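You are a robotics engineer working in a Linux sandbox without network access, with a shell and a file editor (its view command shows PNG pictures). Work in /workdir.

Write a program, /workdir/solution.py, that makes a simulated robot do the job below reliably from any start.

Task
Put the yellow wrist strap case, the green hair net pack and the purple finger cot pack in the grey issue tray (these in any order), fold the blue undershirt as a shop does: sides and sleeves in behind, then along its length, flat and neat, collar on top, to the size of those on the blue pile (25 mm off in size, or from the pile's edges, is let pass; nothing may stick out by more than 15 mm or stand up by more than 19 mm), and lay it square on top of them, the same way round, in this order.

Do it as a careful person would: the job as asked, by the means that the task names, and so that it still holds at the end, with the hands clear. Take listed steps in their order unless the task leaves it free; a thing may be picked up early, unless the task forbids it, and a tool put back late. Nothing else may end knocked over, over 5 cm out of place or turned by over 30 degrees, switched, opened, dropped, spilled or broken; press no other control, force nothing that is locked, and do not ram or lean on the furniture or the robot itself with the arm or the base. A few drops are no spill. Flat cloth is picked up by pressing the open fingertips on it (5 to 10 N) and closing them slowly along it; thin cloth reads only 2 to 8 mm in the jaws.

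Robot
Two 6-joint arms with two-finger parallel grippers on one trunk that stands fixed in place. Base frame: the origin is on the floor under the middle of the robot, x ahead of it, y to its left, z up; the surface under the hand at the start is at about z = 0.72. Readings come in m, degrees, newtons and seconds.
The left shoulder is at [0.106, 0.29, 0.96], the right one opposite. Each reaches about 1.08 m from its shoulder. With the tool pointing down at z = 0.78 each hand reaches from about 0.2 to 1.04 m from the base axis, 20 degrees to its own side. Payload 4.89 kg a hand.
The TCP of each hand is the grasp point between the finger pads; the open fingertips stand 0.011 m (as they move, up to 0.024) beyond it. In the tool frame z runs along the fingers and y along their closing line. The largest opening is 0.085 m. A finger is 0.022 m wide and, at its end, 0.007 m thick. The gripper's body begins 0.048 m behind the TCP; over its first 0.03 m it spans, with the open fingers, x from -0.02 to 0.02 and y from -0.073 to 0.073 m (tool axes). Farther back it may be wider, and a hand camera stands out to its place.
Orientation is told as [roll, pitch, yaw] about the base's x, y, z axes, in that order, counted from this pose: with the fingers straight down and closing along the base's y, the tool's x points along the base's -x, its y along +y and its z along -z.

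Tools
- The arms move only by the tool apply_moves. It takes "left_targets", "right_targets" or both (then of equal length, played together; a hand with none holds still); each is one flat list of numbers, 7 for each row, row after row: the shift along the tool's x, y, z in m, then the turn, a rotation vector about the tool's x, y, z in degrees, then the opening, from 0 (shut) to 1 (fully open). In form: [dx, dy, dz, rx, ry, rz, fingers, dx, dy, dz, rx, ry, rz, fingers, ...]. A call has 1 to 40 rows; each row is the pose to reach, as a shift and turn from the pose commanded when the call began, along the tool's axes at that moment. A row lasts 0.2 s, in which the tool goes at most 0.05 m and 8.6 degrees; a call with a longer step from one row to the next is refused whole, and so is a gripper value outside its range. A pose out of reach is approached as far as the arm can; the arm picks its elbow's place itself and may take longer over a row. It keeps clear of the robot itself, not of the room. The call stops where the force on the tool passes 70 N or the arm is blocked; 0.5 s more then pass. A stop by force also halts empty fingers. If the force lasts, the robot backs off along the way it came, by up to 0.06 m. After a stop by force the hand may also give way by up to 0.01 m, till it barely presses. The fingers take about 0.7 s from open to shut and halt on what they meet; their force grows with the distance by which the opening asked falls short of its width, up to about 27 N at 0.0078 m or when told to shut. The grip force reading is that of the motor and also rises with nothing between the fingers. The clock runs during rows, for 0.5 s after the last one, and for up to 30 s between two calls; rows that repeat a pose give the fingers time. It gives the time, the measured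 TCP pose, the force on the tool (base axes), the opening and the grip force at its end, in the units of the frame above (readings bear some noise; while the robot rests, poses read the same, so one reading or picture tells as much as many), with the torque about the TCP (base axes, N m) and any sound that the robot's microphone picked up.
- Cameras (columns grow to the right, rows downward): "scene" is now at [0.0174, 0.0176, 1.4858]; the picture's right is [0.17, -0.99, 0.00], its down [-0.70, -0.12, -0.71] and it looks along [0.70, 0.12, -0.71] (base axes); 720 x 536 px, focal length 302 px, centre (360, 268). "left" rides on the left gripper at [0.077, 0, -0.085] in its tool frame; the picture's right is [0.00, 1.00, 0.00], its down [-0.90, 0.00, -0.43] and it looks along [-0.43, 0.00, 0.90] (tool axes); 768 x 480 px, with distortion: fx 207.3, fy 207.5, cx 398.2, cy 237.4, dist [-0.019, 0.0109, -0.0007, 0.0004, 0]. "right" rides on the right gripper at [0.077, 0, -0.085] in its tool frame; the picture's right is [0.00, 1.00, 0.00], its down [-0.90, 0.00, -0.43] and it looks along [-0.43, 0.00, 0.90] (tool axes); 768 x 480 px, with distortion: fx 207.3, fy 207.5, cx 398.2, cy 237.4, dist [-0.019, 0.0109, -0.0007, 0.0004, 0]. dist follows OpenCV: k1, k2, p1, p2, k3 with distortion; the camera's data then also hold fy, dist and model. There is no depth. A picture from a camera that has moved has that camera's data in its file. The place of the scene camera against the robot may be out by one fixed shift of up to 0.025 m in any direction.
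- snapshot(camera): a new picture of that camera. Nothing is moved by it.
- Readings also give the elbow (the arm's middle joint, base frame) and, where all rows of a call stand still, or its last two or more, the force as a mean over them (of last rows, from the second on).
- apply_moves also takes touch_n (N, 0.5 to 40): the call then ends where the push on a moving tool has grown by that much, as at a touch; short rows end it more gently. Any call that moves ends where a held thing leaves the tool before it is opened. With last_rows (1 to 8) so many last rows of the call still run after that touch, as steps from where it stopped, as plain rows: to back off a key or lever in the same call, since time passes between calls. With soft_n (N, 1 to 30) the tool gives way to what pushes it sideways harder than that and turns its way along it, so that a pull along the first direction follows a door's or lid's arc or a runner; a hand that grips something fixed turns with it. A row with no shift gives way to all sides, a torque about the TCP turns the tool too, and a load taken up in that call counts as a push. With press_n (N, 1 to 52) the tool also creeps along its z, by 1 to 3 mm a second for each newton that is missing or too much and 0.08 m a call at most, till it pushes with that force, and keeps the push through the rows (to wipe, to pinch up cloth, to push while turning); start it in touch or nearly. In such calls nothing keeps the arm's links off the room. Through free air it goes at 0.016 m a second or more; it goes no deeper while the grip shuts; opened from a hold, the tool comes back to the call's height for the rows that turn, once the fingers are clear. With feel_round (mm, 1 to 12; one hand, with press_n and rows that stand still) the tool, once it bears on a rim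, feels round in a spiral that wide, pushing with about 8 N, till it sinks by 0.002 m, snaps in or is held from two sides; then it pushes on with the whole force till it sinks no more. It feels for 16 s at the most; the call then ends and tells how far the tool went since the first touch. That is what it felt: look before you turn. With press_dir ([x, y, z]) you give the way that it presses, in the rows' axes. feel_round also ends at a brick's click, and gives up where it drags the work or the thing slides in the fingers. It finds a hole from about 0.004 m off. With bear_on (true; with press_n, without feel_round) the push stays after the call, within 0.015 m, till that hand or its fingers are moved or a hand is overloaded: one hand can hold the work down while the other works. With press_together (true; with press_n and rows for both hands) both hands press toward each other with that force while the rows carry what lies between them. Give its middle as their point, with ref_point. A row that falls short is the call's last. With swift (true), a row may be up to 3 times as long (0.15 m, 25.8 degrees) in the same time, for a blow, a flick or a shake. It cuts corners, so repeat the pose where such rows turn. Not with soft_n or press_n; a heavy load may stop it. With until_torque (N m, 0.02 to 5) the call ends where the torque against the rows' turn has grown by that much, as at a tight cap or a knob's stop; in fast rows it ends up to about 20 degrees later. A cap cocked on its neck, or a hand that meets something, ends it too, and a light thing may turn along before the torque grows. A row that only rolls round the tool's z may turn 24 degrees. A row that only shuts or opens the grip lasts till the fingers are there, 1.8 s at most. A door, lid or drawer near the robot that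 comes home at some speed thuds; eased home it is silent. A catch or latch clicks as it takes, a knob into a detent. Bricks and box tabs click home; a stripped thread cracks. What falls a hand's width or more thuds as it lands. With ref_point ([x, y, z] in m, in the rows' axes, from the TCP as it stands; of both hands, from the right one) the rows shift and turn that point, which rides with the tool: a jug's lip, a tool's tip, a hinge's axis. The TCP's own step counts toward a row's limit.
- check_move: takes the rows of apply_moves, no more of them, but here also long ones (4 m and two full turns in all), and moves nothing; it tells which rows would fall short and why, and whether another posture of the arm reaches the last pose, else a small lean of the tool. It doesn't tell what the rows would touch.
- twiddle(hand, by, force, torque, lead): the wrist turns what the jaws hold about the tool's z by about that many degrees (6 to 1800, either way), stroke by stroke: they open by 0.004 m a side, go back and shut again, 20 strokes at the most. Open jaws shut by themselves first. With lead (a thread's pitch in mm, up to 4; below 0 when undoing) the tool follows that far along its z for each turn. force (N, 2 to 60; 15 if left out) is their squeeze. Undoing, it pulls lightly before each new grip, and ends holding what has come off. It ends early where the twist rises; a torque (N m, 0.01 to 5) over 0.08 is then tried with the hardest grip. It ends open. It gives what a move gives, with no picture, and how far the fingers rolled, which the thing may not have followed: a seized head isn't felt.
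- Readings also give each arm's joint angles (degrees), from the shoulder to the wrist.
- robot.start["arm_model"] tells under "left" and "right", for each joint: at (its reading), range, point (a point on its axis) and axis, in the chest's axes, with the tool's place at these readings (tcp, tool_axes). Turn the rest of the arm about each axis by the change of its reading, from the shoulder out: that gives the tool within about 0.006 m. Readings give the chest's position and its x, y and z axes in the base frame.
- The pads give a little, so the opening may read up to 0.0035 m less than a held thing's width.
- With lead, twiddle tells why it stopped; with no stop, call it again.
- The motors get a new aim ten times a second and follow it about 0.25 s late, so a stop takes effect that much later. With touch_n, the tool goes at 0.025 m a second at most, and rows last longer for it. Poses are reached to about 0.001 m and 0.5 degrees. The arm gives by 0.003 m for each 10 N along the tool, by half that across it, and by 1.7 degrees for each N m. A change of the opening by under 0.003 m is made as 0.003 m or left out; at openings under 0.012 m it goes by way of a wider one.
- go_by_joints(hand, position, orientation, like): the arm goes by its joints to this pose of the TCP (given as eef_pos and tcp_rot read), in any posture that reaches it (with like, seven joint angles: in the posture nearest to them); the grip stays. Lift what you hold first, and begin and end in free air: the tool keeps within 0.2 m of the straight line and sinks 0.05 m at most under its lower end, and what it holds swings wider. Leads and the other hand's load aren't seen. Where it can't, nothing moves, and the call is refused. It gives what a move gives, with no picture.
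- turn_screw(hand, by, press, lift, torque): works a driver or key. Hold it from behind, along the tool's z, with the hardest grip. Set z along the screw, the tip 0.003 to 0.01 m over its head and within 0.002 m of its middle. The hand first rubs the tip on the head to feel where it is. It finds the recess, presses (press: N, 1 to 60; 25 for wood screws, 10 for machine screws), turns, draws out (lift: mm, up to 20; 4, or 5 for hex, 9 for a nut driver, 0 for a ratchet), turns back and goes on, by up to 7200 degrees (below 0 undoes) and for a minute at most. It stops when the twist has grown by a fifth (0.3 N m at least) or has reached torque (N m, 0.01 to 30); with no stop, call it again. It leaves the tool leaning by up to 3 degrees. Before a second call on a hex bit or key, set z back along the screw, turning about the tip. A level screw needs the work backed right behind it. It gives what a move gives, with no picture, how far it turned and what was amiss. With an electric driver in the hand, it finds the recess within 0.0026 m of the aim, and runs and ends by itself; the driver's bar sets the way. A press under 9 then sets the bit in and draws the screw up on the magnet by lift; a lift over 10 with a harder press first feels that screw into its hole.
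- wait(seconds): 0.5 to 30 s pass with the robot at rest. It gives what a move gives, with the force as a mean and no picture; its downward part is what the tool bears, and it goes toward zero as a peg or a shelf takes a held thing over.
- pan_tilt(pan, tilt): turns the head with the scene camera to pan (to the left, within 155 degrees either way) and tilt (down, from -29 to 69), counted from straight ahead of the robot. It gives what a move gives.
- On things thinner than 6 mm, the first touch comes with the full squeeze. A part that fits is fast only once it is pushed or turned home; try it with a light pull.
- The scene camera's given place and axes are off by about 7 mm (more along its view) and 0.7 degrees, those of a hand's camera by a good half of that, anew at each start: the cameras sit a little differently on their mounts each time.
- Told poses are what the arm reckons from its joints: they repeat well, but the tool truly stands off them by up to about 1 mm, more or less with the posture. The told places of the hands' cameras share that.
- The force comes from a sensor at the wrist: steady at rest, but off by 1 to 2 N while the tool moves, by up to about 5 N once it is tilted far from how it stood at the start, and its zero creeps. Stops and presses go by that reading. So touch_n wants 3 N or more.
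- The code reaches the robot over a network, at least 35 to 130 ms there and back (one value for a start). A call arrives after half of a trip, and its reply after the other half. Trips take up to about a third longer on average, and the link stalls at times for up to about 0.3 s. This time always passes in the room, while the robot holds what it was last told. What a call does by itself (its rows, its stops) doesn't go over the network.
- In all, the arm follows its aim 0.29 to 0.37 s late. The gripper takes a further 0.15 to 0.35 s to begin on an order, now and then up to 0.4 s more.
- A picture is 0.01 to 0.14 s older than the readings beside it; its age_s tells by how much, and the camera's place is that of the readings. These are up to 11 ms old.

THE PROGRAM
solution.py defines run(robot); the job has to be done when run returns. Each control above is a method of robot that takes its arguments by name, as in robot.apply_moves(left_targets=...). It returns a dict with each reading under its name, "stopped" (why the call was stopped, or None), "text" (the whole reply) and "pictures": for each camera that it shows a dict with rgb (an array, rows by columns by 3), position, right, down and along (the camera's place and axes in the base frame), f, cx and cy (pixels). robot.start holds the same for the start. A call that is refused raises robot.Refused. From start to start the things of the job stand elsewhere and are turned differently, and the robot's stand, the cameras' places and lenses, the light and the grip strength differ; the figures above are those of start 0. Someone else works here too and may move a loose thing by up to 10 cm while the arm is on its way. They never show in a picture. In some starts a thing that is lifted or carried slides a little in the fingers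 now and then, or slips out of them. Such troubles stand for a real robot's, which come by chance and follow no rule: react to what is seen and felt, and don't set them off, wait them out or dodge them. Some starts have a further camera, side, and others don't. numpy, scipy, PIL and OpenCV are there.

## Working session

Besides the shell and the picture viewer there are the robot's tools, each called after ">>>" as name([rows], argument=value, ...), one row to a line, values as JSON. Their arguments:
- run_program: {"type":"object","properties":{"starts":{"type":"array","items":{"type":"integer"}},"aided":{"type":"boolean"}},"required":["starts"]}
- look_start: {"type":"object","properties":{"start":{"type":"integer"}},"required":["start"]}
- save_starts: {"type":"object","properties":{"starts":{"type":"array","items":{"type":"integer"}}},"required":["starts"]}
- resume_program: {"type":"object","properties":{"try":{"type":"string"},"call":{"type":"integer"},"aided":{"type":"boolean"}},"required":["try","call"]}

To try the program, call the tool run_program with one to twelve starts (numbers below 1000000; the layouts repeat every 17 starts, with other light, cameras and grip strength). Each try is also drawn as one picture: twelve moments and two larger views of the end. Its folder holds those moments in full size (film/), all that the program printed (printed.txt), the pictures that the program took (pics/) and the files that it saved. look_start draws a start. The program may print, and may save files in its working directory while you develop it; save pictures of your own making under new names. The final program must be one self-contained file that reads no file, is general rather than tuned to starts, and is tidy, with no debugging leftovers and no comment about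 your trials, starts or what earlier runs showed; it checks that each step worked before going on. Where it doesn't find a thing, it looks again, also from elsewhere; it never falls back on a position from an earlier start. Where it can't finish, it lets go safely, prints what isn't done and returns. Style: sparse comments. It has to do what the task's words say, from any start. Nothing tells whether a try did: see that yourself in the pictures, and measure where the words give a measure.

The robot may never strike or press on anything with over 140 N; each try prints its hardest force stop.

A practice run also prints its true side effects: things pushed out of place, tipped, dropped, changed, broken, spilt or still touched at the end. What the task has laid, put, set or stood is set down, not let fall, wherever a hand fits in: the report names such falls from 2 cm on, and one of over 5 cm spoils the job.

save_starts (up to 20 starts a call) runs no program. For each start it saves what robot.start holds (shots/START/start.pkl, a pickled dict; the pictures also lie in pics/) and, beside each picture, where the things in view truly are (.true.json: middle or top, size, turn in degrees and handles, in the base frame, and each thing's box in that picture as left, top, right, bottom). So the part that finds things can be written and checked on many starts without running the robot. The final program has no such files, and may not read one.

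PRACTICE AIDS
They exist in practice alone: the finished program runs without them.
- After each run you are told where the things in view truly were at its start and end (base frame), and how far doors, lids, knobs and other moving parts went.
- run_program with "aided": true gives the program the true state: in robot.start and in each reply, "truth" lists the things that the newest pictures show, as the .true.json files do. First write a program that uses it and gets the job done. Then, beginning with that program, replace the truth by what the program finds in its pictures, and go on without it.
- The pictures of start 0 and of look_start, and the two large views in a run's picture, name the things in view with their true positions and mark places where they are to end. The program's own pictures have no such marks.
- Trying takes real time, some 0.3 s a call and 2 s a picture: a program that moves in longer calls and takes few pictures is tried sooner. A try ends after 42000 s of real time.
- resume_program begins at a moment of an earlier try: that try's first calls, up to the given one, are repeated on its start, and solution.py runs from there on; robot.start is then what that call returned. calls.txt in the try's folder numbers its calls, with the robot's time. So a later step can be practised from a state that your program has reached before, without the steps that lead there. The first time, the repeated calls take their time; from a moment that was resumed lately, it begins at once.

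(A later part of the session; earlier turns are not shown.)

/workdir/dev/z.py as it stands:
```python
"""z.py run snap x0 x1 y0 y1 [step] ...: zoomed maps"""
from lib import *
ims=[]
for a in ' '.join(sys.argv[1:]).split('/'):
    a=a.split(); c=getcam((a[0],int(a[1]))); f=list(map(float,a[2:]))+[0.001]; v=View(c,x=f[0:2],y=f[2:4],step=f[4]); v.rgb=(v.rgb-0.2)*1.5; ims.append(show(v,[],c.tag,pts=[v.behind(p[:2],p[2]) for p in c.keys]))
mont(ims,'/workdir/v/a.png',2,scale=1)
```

View /workdir/v/a.png

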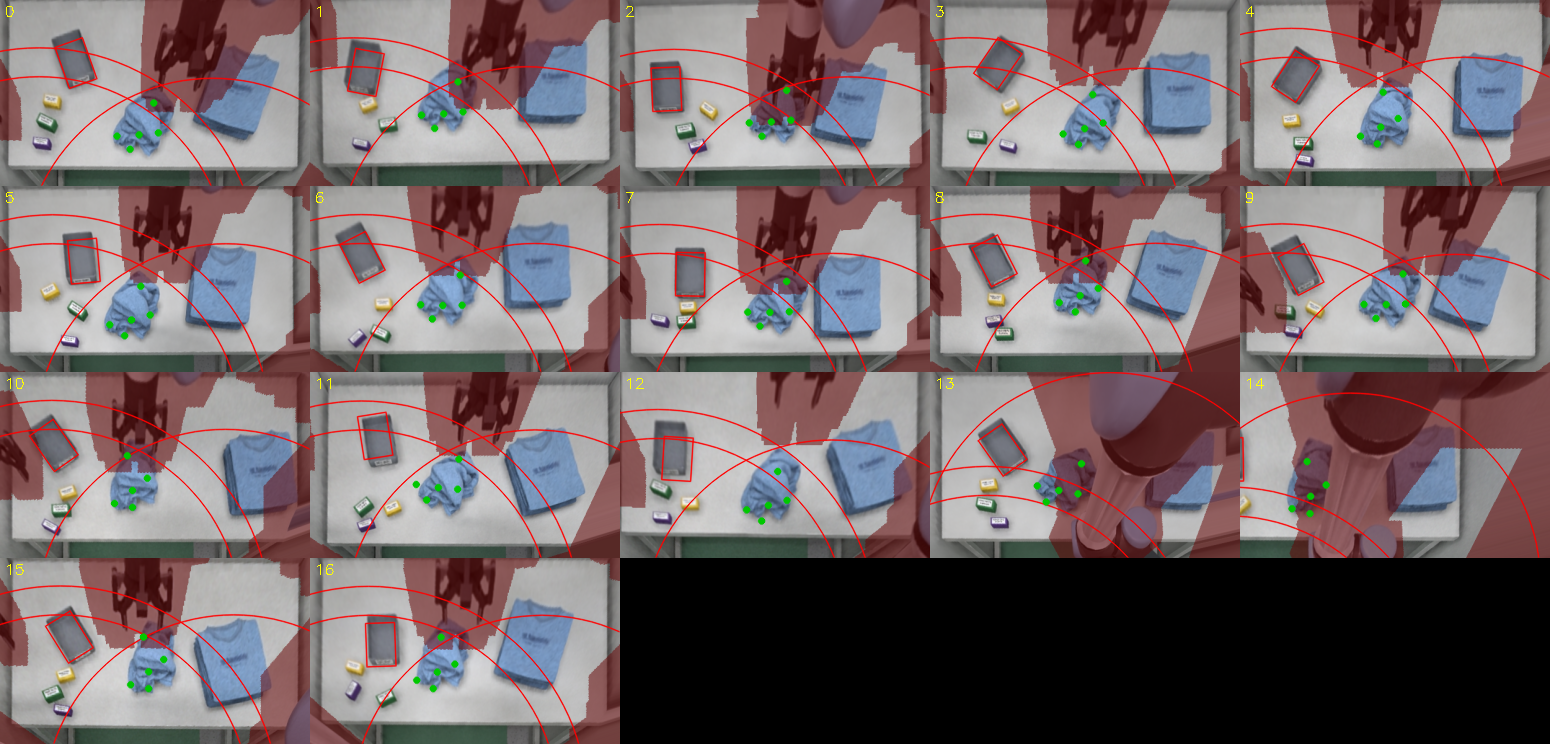

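```bash
cd /workdir/dev && ls ../runs | tr '\n' ' '; python sh.py 015_21,015_1,016_21 "" 6 0.52 | cut -c1-150; tail -8 ../runs/016_start21/solution.py | cut -c1-400
```

```text
002_start0 003_start10 003_start11 003_start4 004_start10 004_start4 005_start4 006_start4 007_start4 008_start4 009_start4 010_start4 011_start4 012_start4 013_start0 013_start7 014_start0 014_start7 015_start1 015_start21 016_start21 017_start21 018_start21 019_start21 020_start21 021_start21 022_start21 023_start21 024_start21 025_start21 026_start21 027_start21 028_start21 029_start21 030_start21 031_start21 032_start21 033_start21 034_start21 035_start21   snap v026 right [[.101,.005,.002],[.182,-.012,.002],[.224,-.096,.001],[.138,.086,.001],[.351,-.023,.002]] top 0.832
#47 t100.8 11 |l [.142,.078,.028] F[-2.0,.3,14.7] w0.0355 |r [.099,-.531,.329] F[-.3,-.9,-.4] w0.0847 
#48 t102.2 1 |l [.143,.078,.029] F[-1.0,-.6,14.7] w0.0051 
#49 t104.8 10 |l [.181,-.157,.77] F[-.2,-.4,-2.1] w0.0036 |r [.1,-.531,.329] F[-.5,-.5,-.4] w0.0847 
  snap v027 scene [[.14,-.152,.394],[.144,-.287,.161],[.298,-.27,.201],[.195,-.161,.752],[.226,-.141,.462]] top 1.507
#50 t109.3 18 |l [.199,.332,.222] F[.7,-.6,.0] w0.0032 |r [.159,-.186,.289] F[-1.1,-.1,.5] w0.0847 
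  snap v028 right [[.184,.133,.002],[.066,-.166,.002],[.263,-.203,.003],[.2,.341,.2],[.255,.121,.002]] top 0.932
#51 t111.8 8 |l [.199,.333,.223] F[.4,-.3,-.2] w0.0032 |r [.084,-.16,.027] F[.4,-1.3,7.8] w0.0355 
#52 t113.2 1 |r [.084,-.16,.028] F[-.1,-.7,10.8] w0.0036 
#53 t116.0 7 |l [.119,.272,.543] F[.7,-.8,-.7] w0.0032 |r [.12,-.327,.544] F[-.5,.6,-1.3] w0.0032 
#54 t118.3 2 touch_n=3 |l [.119,.303,.543] F[.4,-2.5,-.5] w0.0032 |r [.12,-.358,.544] F[.2,2.4,-.6] w0.0032 STOP
span 0.6462016712017598
  snap v030 scene [[.083,-.043,.275],[.098,-.348,.505],[.152,-.135,.083],[.12,.312,.521],[.129,.215,.189]] top 1.255
#55 t123.0 20 |l [.441,.296,.185] F[.4,-2.0,.1] w0.0032 |r [.44,-.35,.185] F[-.2,1.6,.1] w0.0032 
  snap v031 scene [[.307,-.047,.008],[.418,-.342,.146],[.121,-.138,.002],[.441,.305,.163],[.234,.217,.002]] top 0.894
#56 t126.9 12 |l [.139,.268,.289] F[.8,.0,-.2] w0.0851 |r [.44,-.35,.184] F[-.4,.0,-1.0] w0.0032 
  snap v032 left [[.299,-.067,.008],[.417,-.347,.143],[.108,-.138,.001],[.41,.213,.032],[.255,.204,.002]] top 0.893
shoulder [.17370801 0.12892234] 0.3722539455801644
#57 t129.0 7 |l [.174,.13,.025] F[.4,-.4,1.2] w0.0348 |r [.44,-.35,.184] F[-.5,-.2,-.4] w0.0032 
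#58 t130.4 1 |l [.174,.13,.026] F[.8,.3,1.5] w0.0 
Traceback (most recent call last):
  File "solution.py",line 873,in run
    try: f(robot)
         ~^^^^^^^
  File "solution.py",line 911,in run
    w=g.g2(g.g1()); g.comb(w,g.y0+0.28,.44,.16); w=g.g3(); g.comb(w,g.y0+0.3,.36,.07,.11); g.scene()
                                                     ~~~~^^
  File "solution.py",line 906,in g3
    assert h.pinch({'left':h.touching('left',xy,heading(h.tip('right')[:2]-xy),.035)})
           ~~~~~~~^^^^^^^^^^^^^^^^^^^^^^^^^^^^^^^^^^^^^^^^^^^^^^^^^^^^^^^^^^^^^^^^^^^^^
AssertionError


  snap v019 right [[.178,.027,.002],[.248,-.017,.002],[.258,-.11,.001],[.242,.091,.001],[.403,-.086,.002]] top 0.832
#37 t80.0 11 |l [.244,.084,.028] F[-1.0,.4,8.0] w0.0353 |r [.087,-.564,.33] F[.1,.2,.3] w0.0851 
#38 t82.0 1 |l [.244,.084,.029] F[-.4,.4,8.2] w0.005 
#39 t85.8 11 |l [.182,-.195,.768] F[-1.6,-.8,-2.4] w0.0036 |r [.087,-.565,.33] F[.1,.5,.1] w0.0851 
  snap v020 scene [[.198,-.172,.363],[.093,-.241,.138],[.173,-.366,.173],[.198,-.203,.756],[.271,-.193,.441]] top 1.496
#40 t91.2 18 |l [.2,.292,.246] F[-.1,-.3,-1.0] w0.0036 |r [.16,-.228,.29] F[.1,.0,.3] w0.0851 
  snap v021 right [[.173,.122,.001],[.099,-.156,.002],[.244,-.247,.001],[.2,.299,.226],[.254,.077,.002]] top 0.954
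#41 t93.8 8 |l [.2,.293,.246] F[-.2,-.7,-.8] w0.0036 |r [.117,-.153,.028] F[-.9,-.5,9.2] w0.036 
#42 t95.3 1 |r [.118,-.153,.03] F[-.4,1.2,13.0] w0.0033 
#43 t97.6 7 |l [.119,.232,.544] F[-.4,-.5,-.9] w0.0036 |r [.12,-.369,.544] F[.3,.8,-1.5] w0.002 
#44 t100.6 2 touch_n=3 |l [.12,.282,.544] F[.1,-1.7,-.9] w0.0036 |r [.12,-.418,.544] F[.1,2.3,-.9] w0.002 STOP
span 0.6845005146531344
  snap v023 scene [[.085,-.171,.217],[.092,-.441,.417],[.152,-.269,.107],[.12,.288,.523],[.138,.089,.206]] top 1.254
#45 t105.7 20 |l [.438,.274,.184] F[-.8,-1.4,.2] w0.0036 |r [.44,-.41,.184] F[.1,1.7,-.9] w0.002 
  snap v024 scene [[.258,-.173,.019],[.375,-.438,.074],[.131,-.26,.003],[.44,.281,.164],[.246,.087,.002]] top 0.894
#46 t109.7 12 |l [.14,.137,.29] F[-.6,-.3,-.3] w0.0851 |r [.44,-.41,.184] F[-.3,.9,-.4] w0.002 
  snap v025 left [[.253,-.183,.019],[.372,-.439,.077],[.123,-.262,.003],[.404,.193,.028],[.259,.08,.002]] top 0.894
shoulder [.17979998 0.00273224] 0.3680489097932502
#47 t111.8 6 |l [.181,.002,.024] F[.0,.0,.7] w0.0347 |r [.44,-.41,.184] F[.5,.9,-.3] w0.002 
#48 t113.3 1 |l [.181,.002,.026] F[-.1,-.4,.2] w0.0 
Traceback (most recent call last):
  File "solution.py",line 873,in run
    try: f(robot)
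         ~^^^^^^^
  File "solution.py",line 911,in run
    w=g.g2(g.g1()); g.comb(w,g.y0+0.28,.44,.16); w=g.g3(); g.comb(w,g.y0+0.3,.36,.07,.11); g.scene()
                                                     ~~~~^^
  File "solution.py",line 906,in g3
    assert h.pinch({'left':h.touching('left',xy,heading(h.tip('right')[:2]-xy),.035)})
           ~~~~~~~^^^^^^^^^^^^^^^^^^^^^^^^^^^^^^^^^^^^^^^^^^^^^^^^^^^^^^^^^^^^^^^^^^^^^
AssertionError


  snap v001 left [[.299,-.067,.008],[.416,-.347,.144],[.108,-.138,.001],[.41,.213,.032],[.255,.204,.002]] top 0.893
shoulder [.2096659  0.11539852] 0.3722539455801644
#1 t129.3 7 |l [.212,.116,.026] F[-1.1,.0,8.7] w0.0352 |r [.44,-.35,.184] F[-.5,.3,-.1] w0.0032 
#2 t131.0 1 |l [.211,.116,.027] F[1.2,.0,7.7] w0.0065 
#3 t134.3 9 |l [.121,.232,.523] F[.4,-.2,.0] w0.0029 |r [.121,-.246,.622] F[-.4,-.5,-.8] w0.0032 
#4 t138.1 3 touch_n=3 |l [.121,.3,.51] F[1.0,-1.4,-.4] w0.0032 |r [.122,-.314,.637] F[-.7,1.7,-.7] w0.0032 STOP
span 0.6170350149712533
  snap v002 scene [[.188,-.203,.244],[.108,-.301,.617],[.096,.106,.312],[.133,.14,.071],[.118,.323,.402]] top 1.344
#5 t143.8 21 |l [.36,.298,.095] F[.8,-.9,-.6] w0.0029 |r [.458,-.311,.142] F[-.9,.4,.0] w0.0032 
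  snap v003 scene [[.144,-.215,.018],[.443,-.299,.122],[.229,.107,.006],[-.022,.156,.0],[.316,.331,.01]] top 0.85
  snap v004 right [[.144,-.215,.018],[.453,-.298,.035],[.228,.107,.006],[-.022,.156,.0],[.319,.33,.002]] top 0.767

        A=c[2][:2]-c[4][:2]; u=direction(heading(A)-28); xy=s.onedge(v,c[4][:2]+0.11*u,0.017); _log('shoulder',xy,norm(A))
        assert h.pinch({'left':h.touching('left',xy,heading(h.tip('right')[:2]-xy),0.035)})
        y=s.y0+0.3; h.carry(h.tip('left')+[0.05,0.05,0.25],h.tip('right')*[1,1,0]+[-0.03,0,0.3],0.4); h.carry([0.12,y+0.24,0.5],[0.12,y-0.24,0.6],0.45); w=h.stretch(0.66)-0.01; _log('span',w); s.scene(); return w
@logged
def run(robot):
    g=G(robot); h=g.h
    w=g.g3(g.b.look('left')); g.comb(w,g.y0+0.3,0.36,0.07,0.11); g.scene()
    h.carry(h.tip('left')*[1,1,0]+[0,-0.005,0.045],h.tip('right')*[1,1,0]+[0,0.005,0.03]); h.release(); g.both_look()
```

View /workdir/v/a.png

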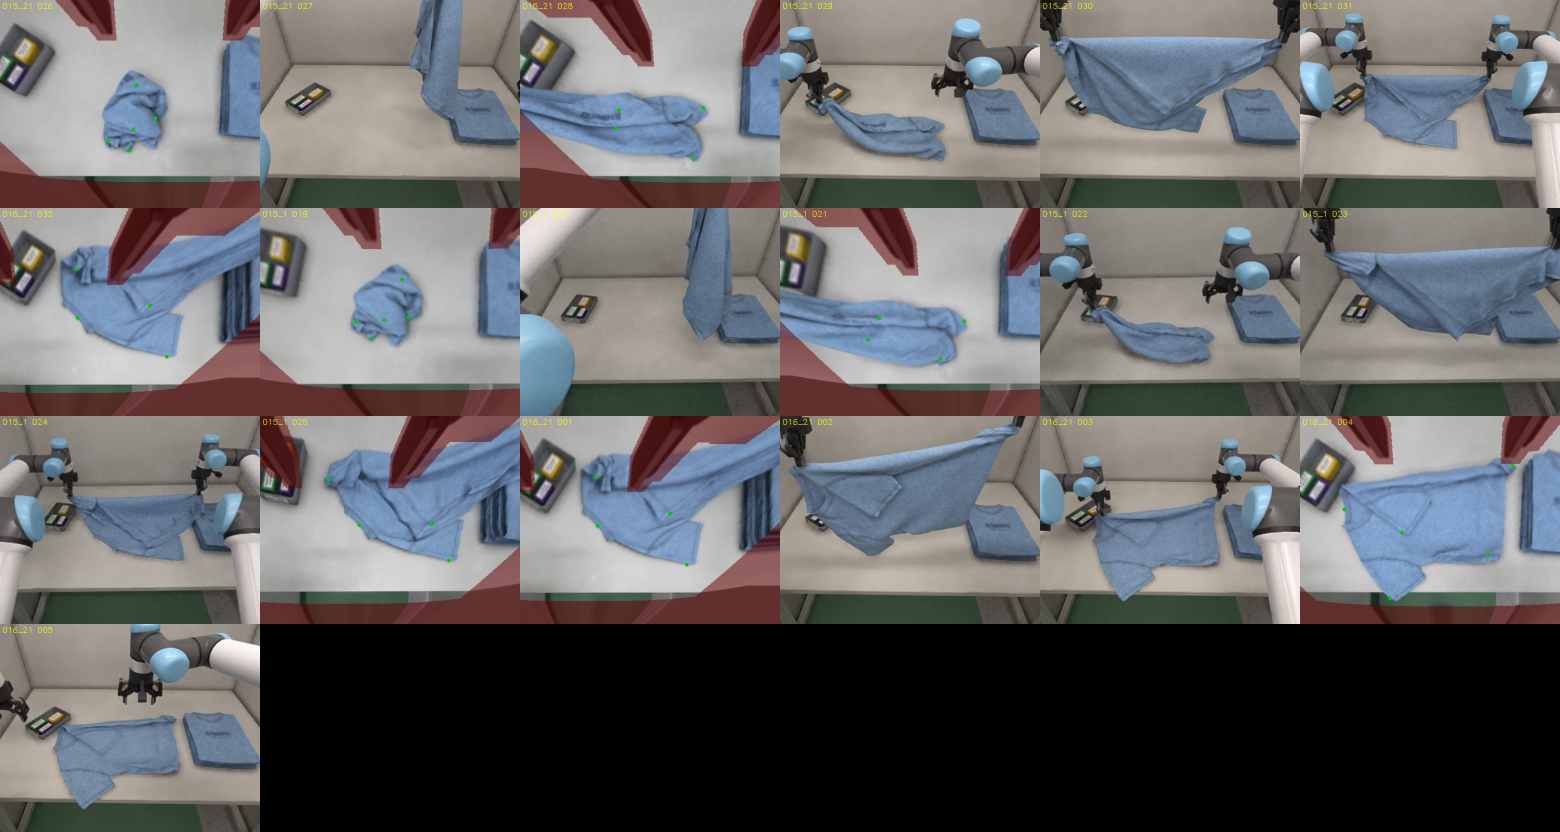

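```bash
cd /workdir/dev && sed -i "s/,2,scale=1)/,int(__import__('os').environ.get('C',2)),scale=1)/" z.py && C=4 python z.py 015_21 26 0.02 0.42 -0.2 0.2 / 015_1 19 0.08 0.48 -0.22 0.18 / 015_21 28 -0.02 0.38 -0.27 0.13 / 015_1 21 -0.02 0.38 -0.3 0.1 / 015_21 32 0.05 0.45 -0.16 0.24 / 015_1 25 0.05 0.45 -0.28 0.12 / 016_21 4 -0.02 0.38 0.0 0.4 / 016_21 4 0.05 0.45 -0.34 0.06
```

```text
(no output)
```

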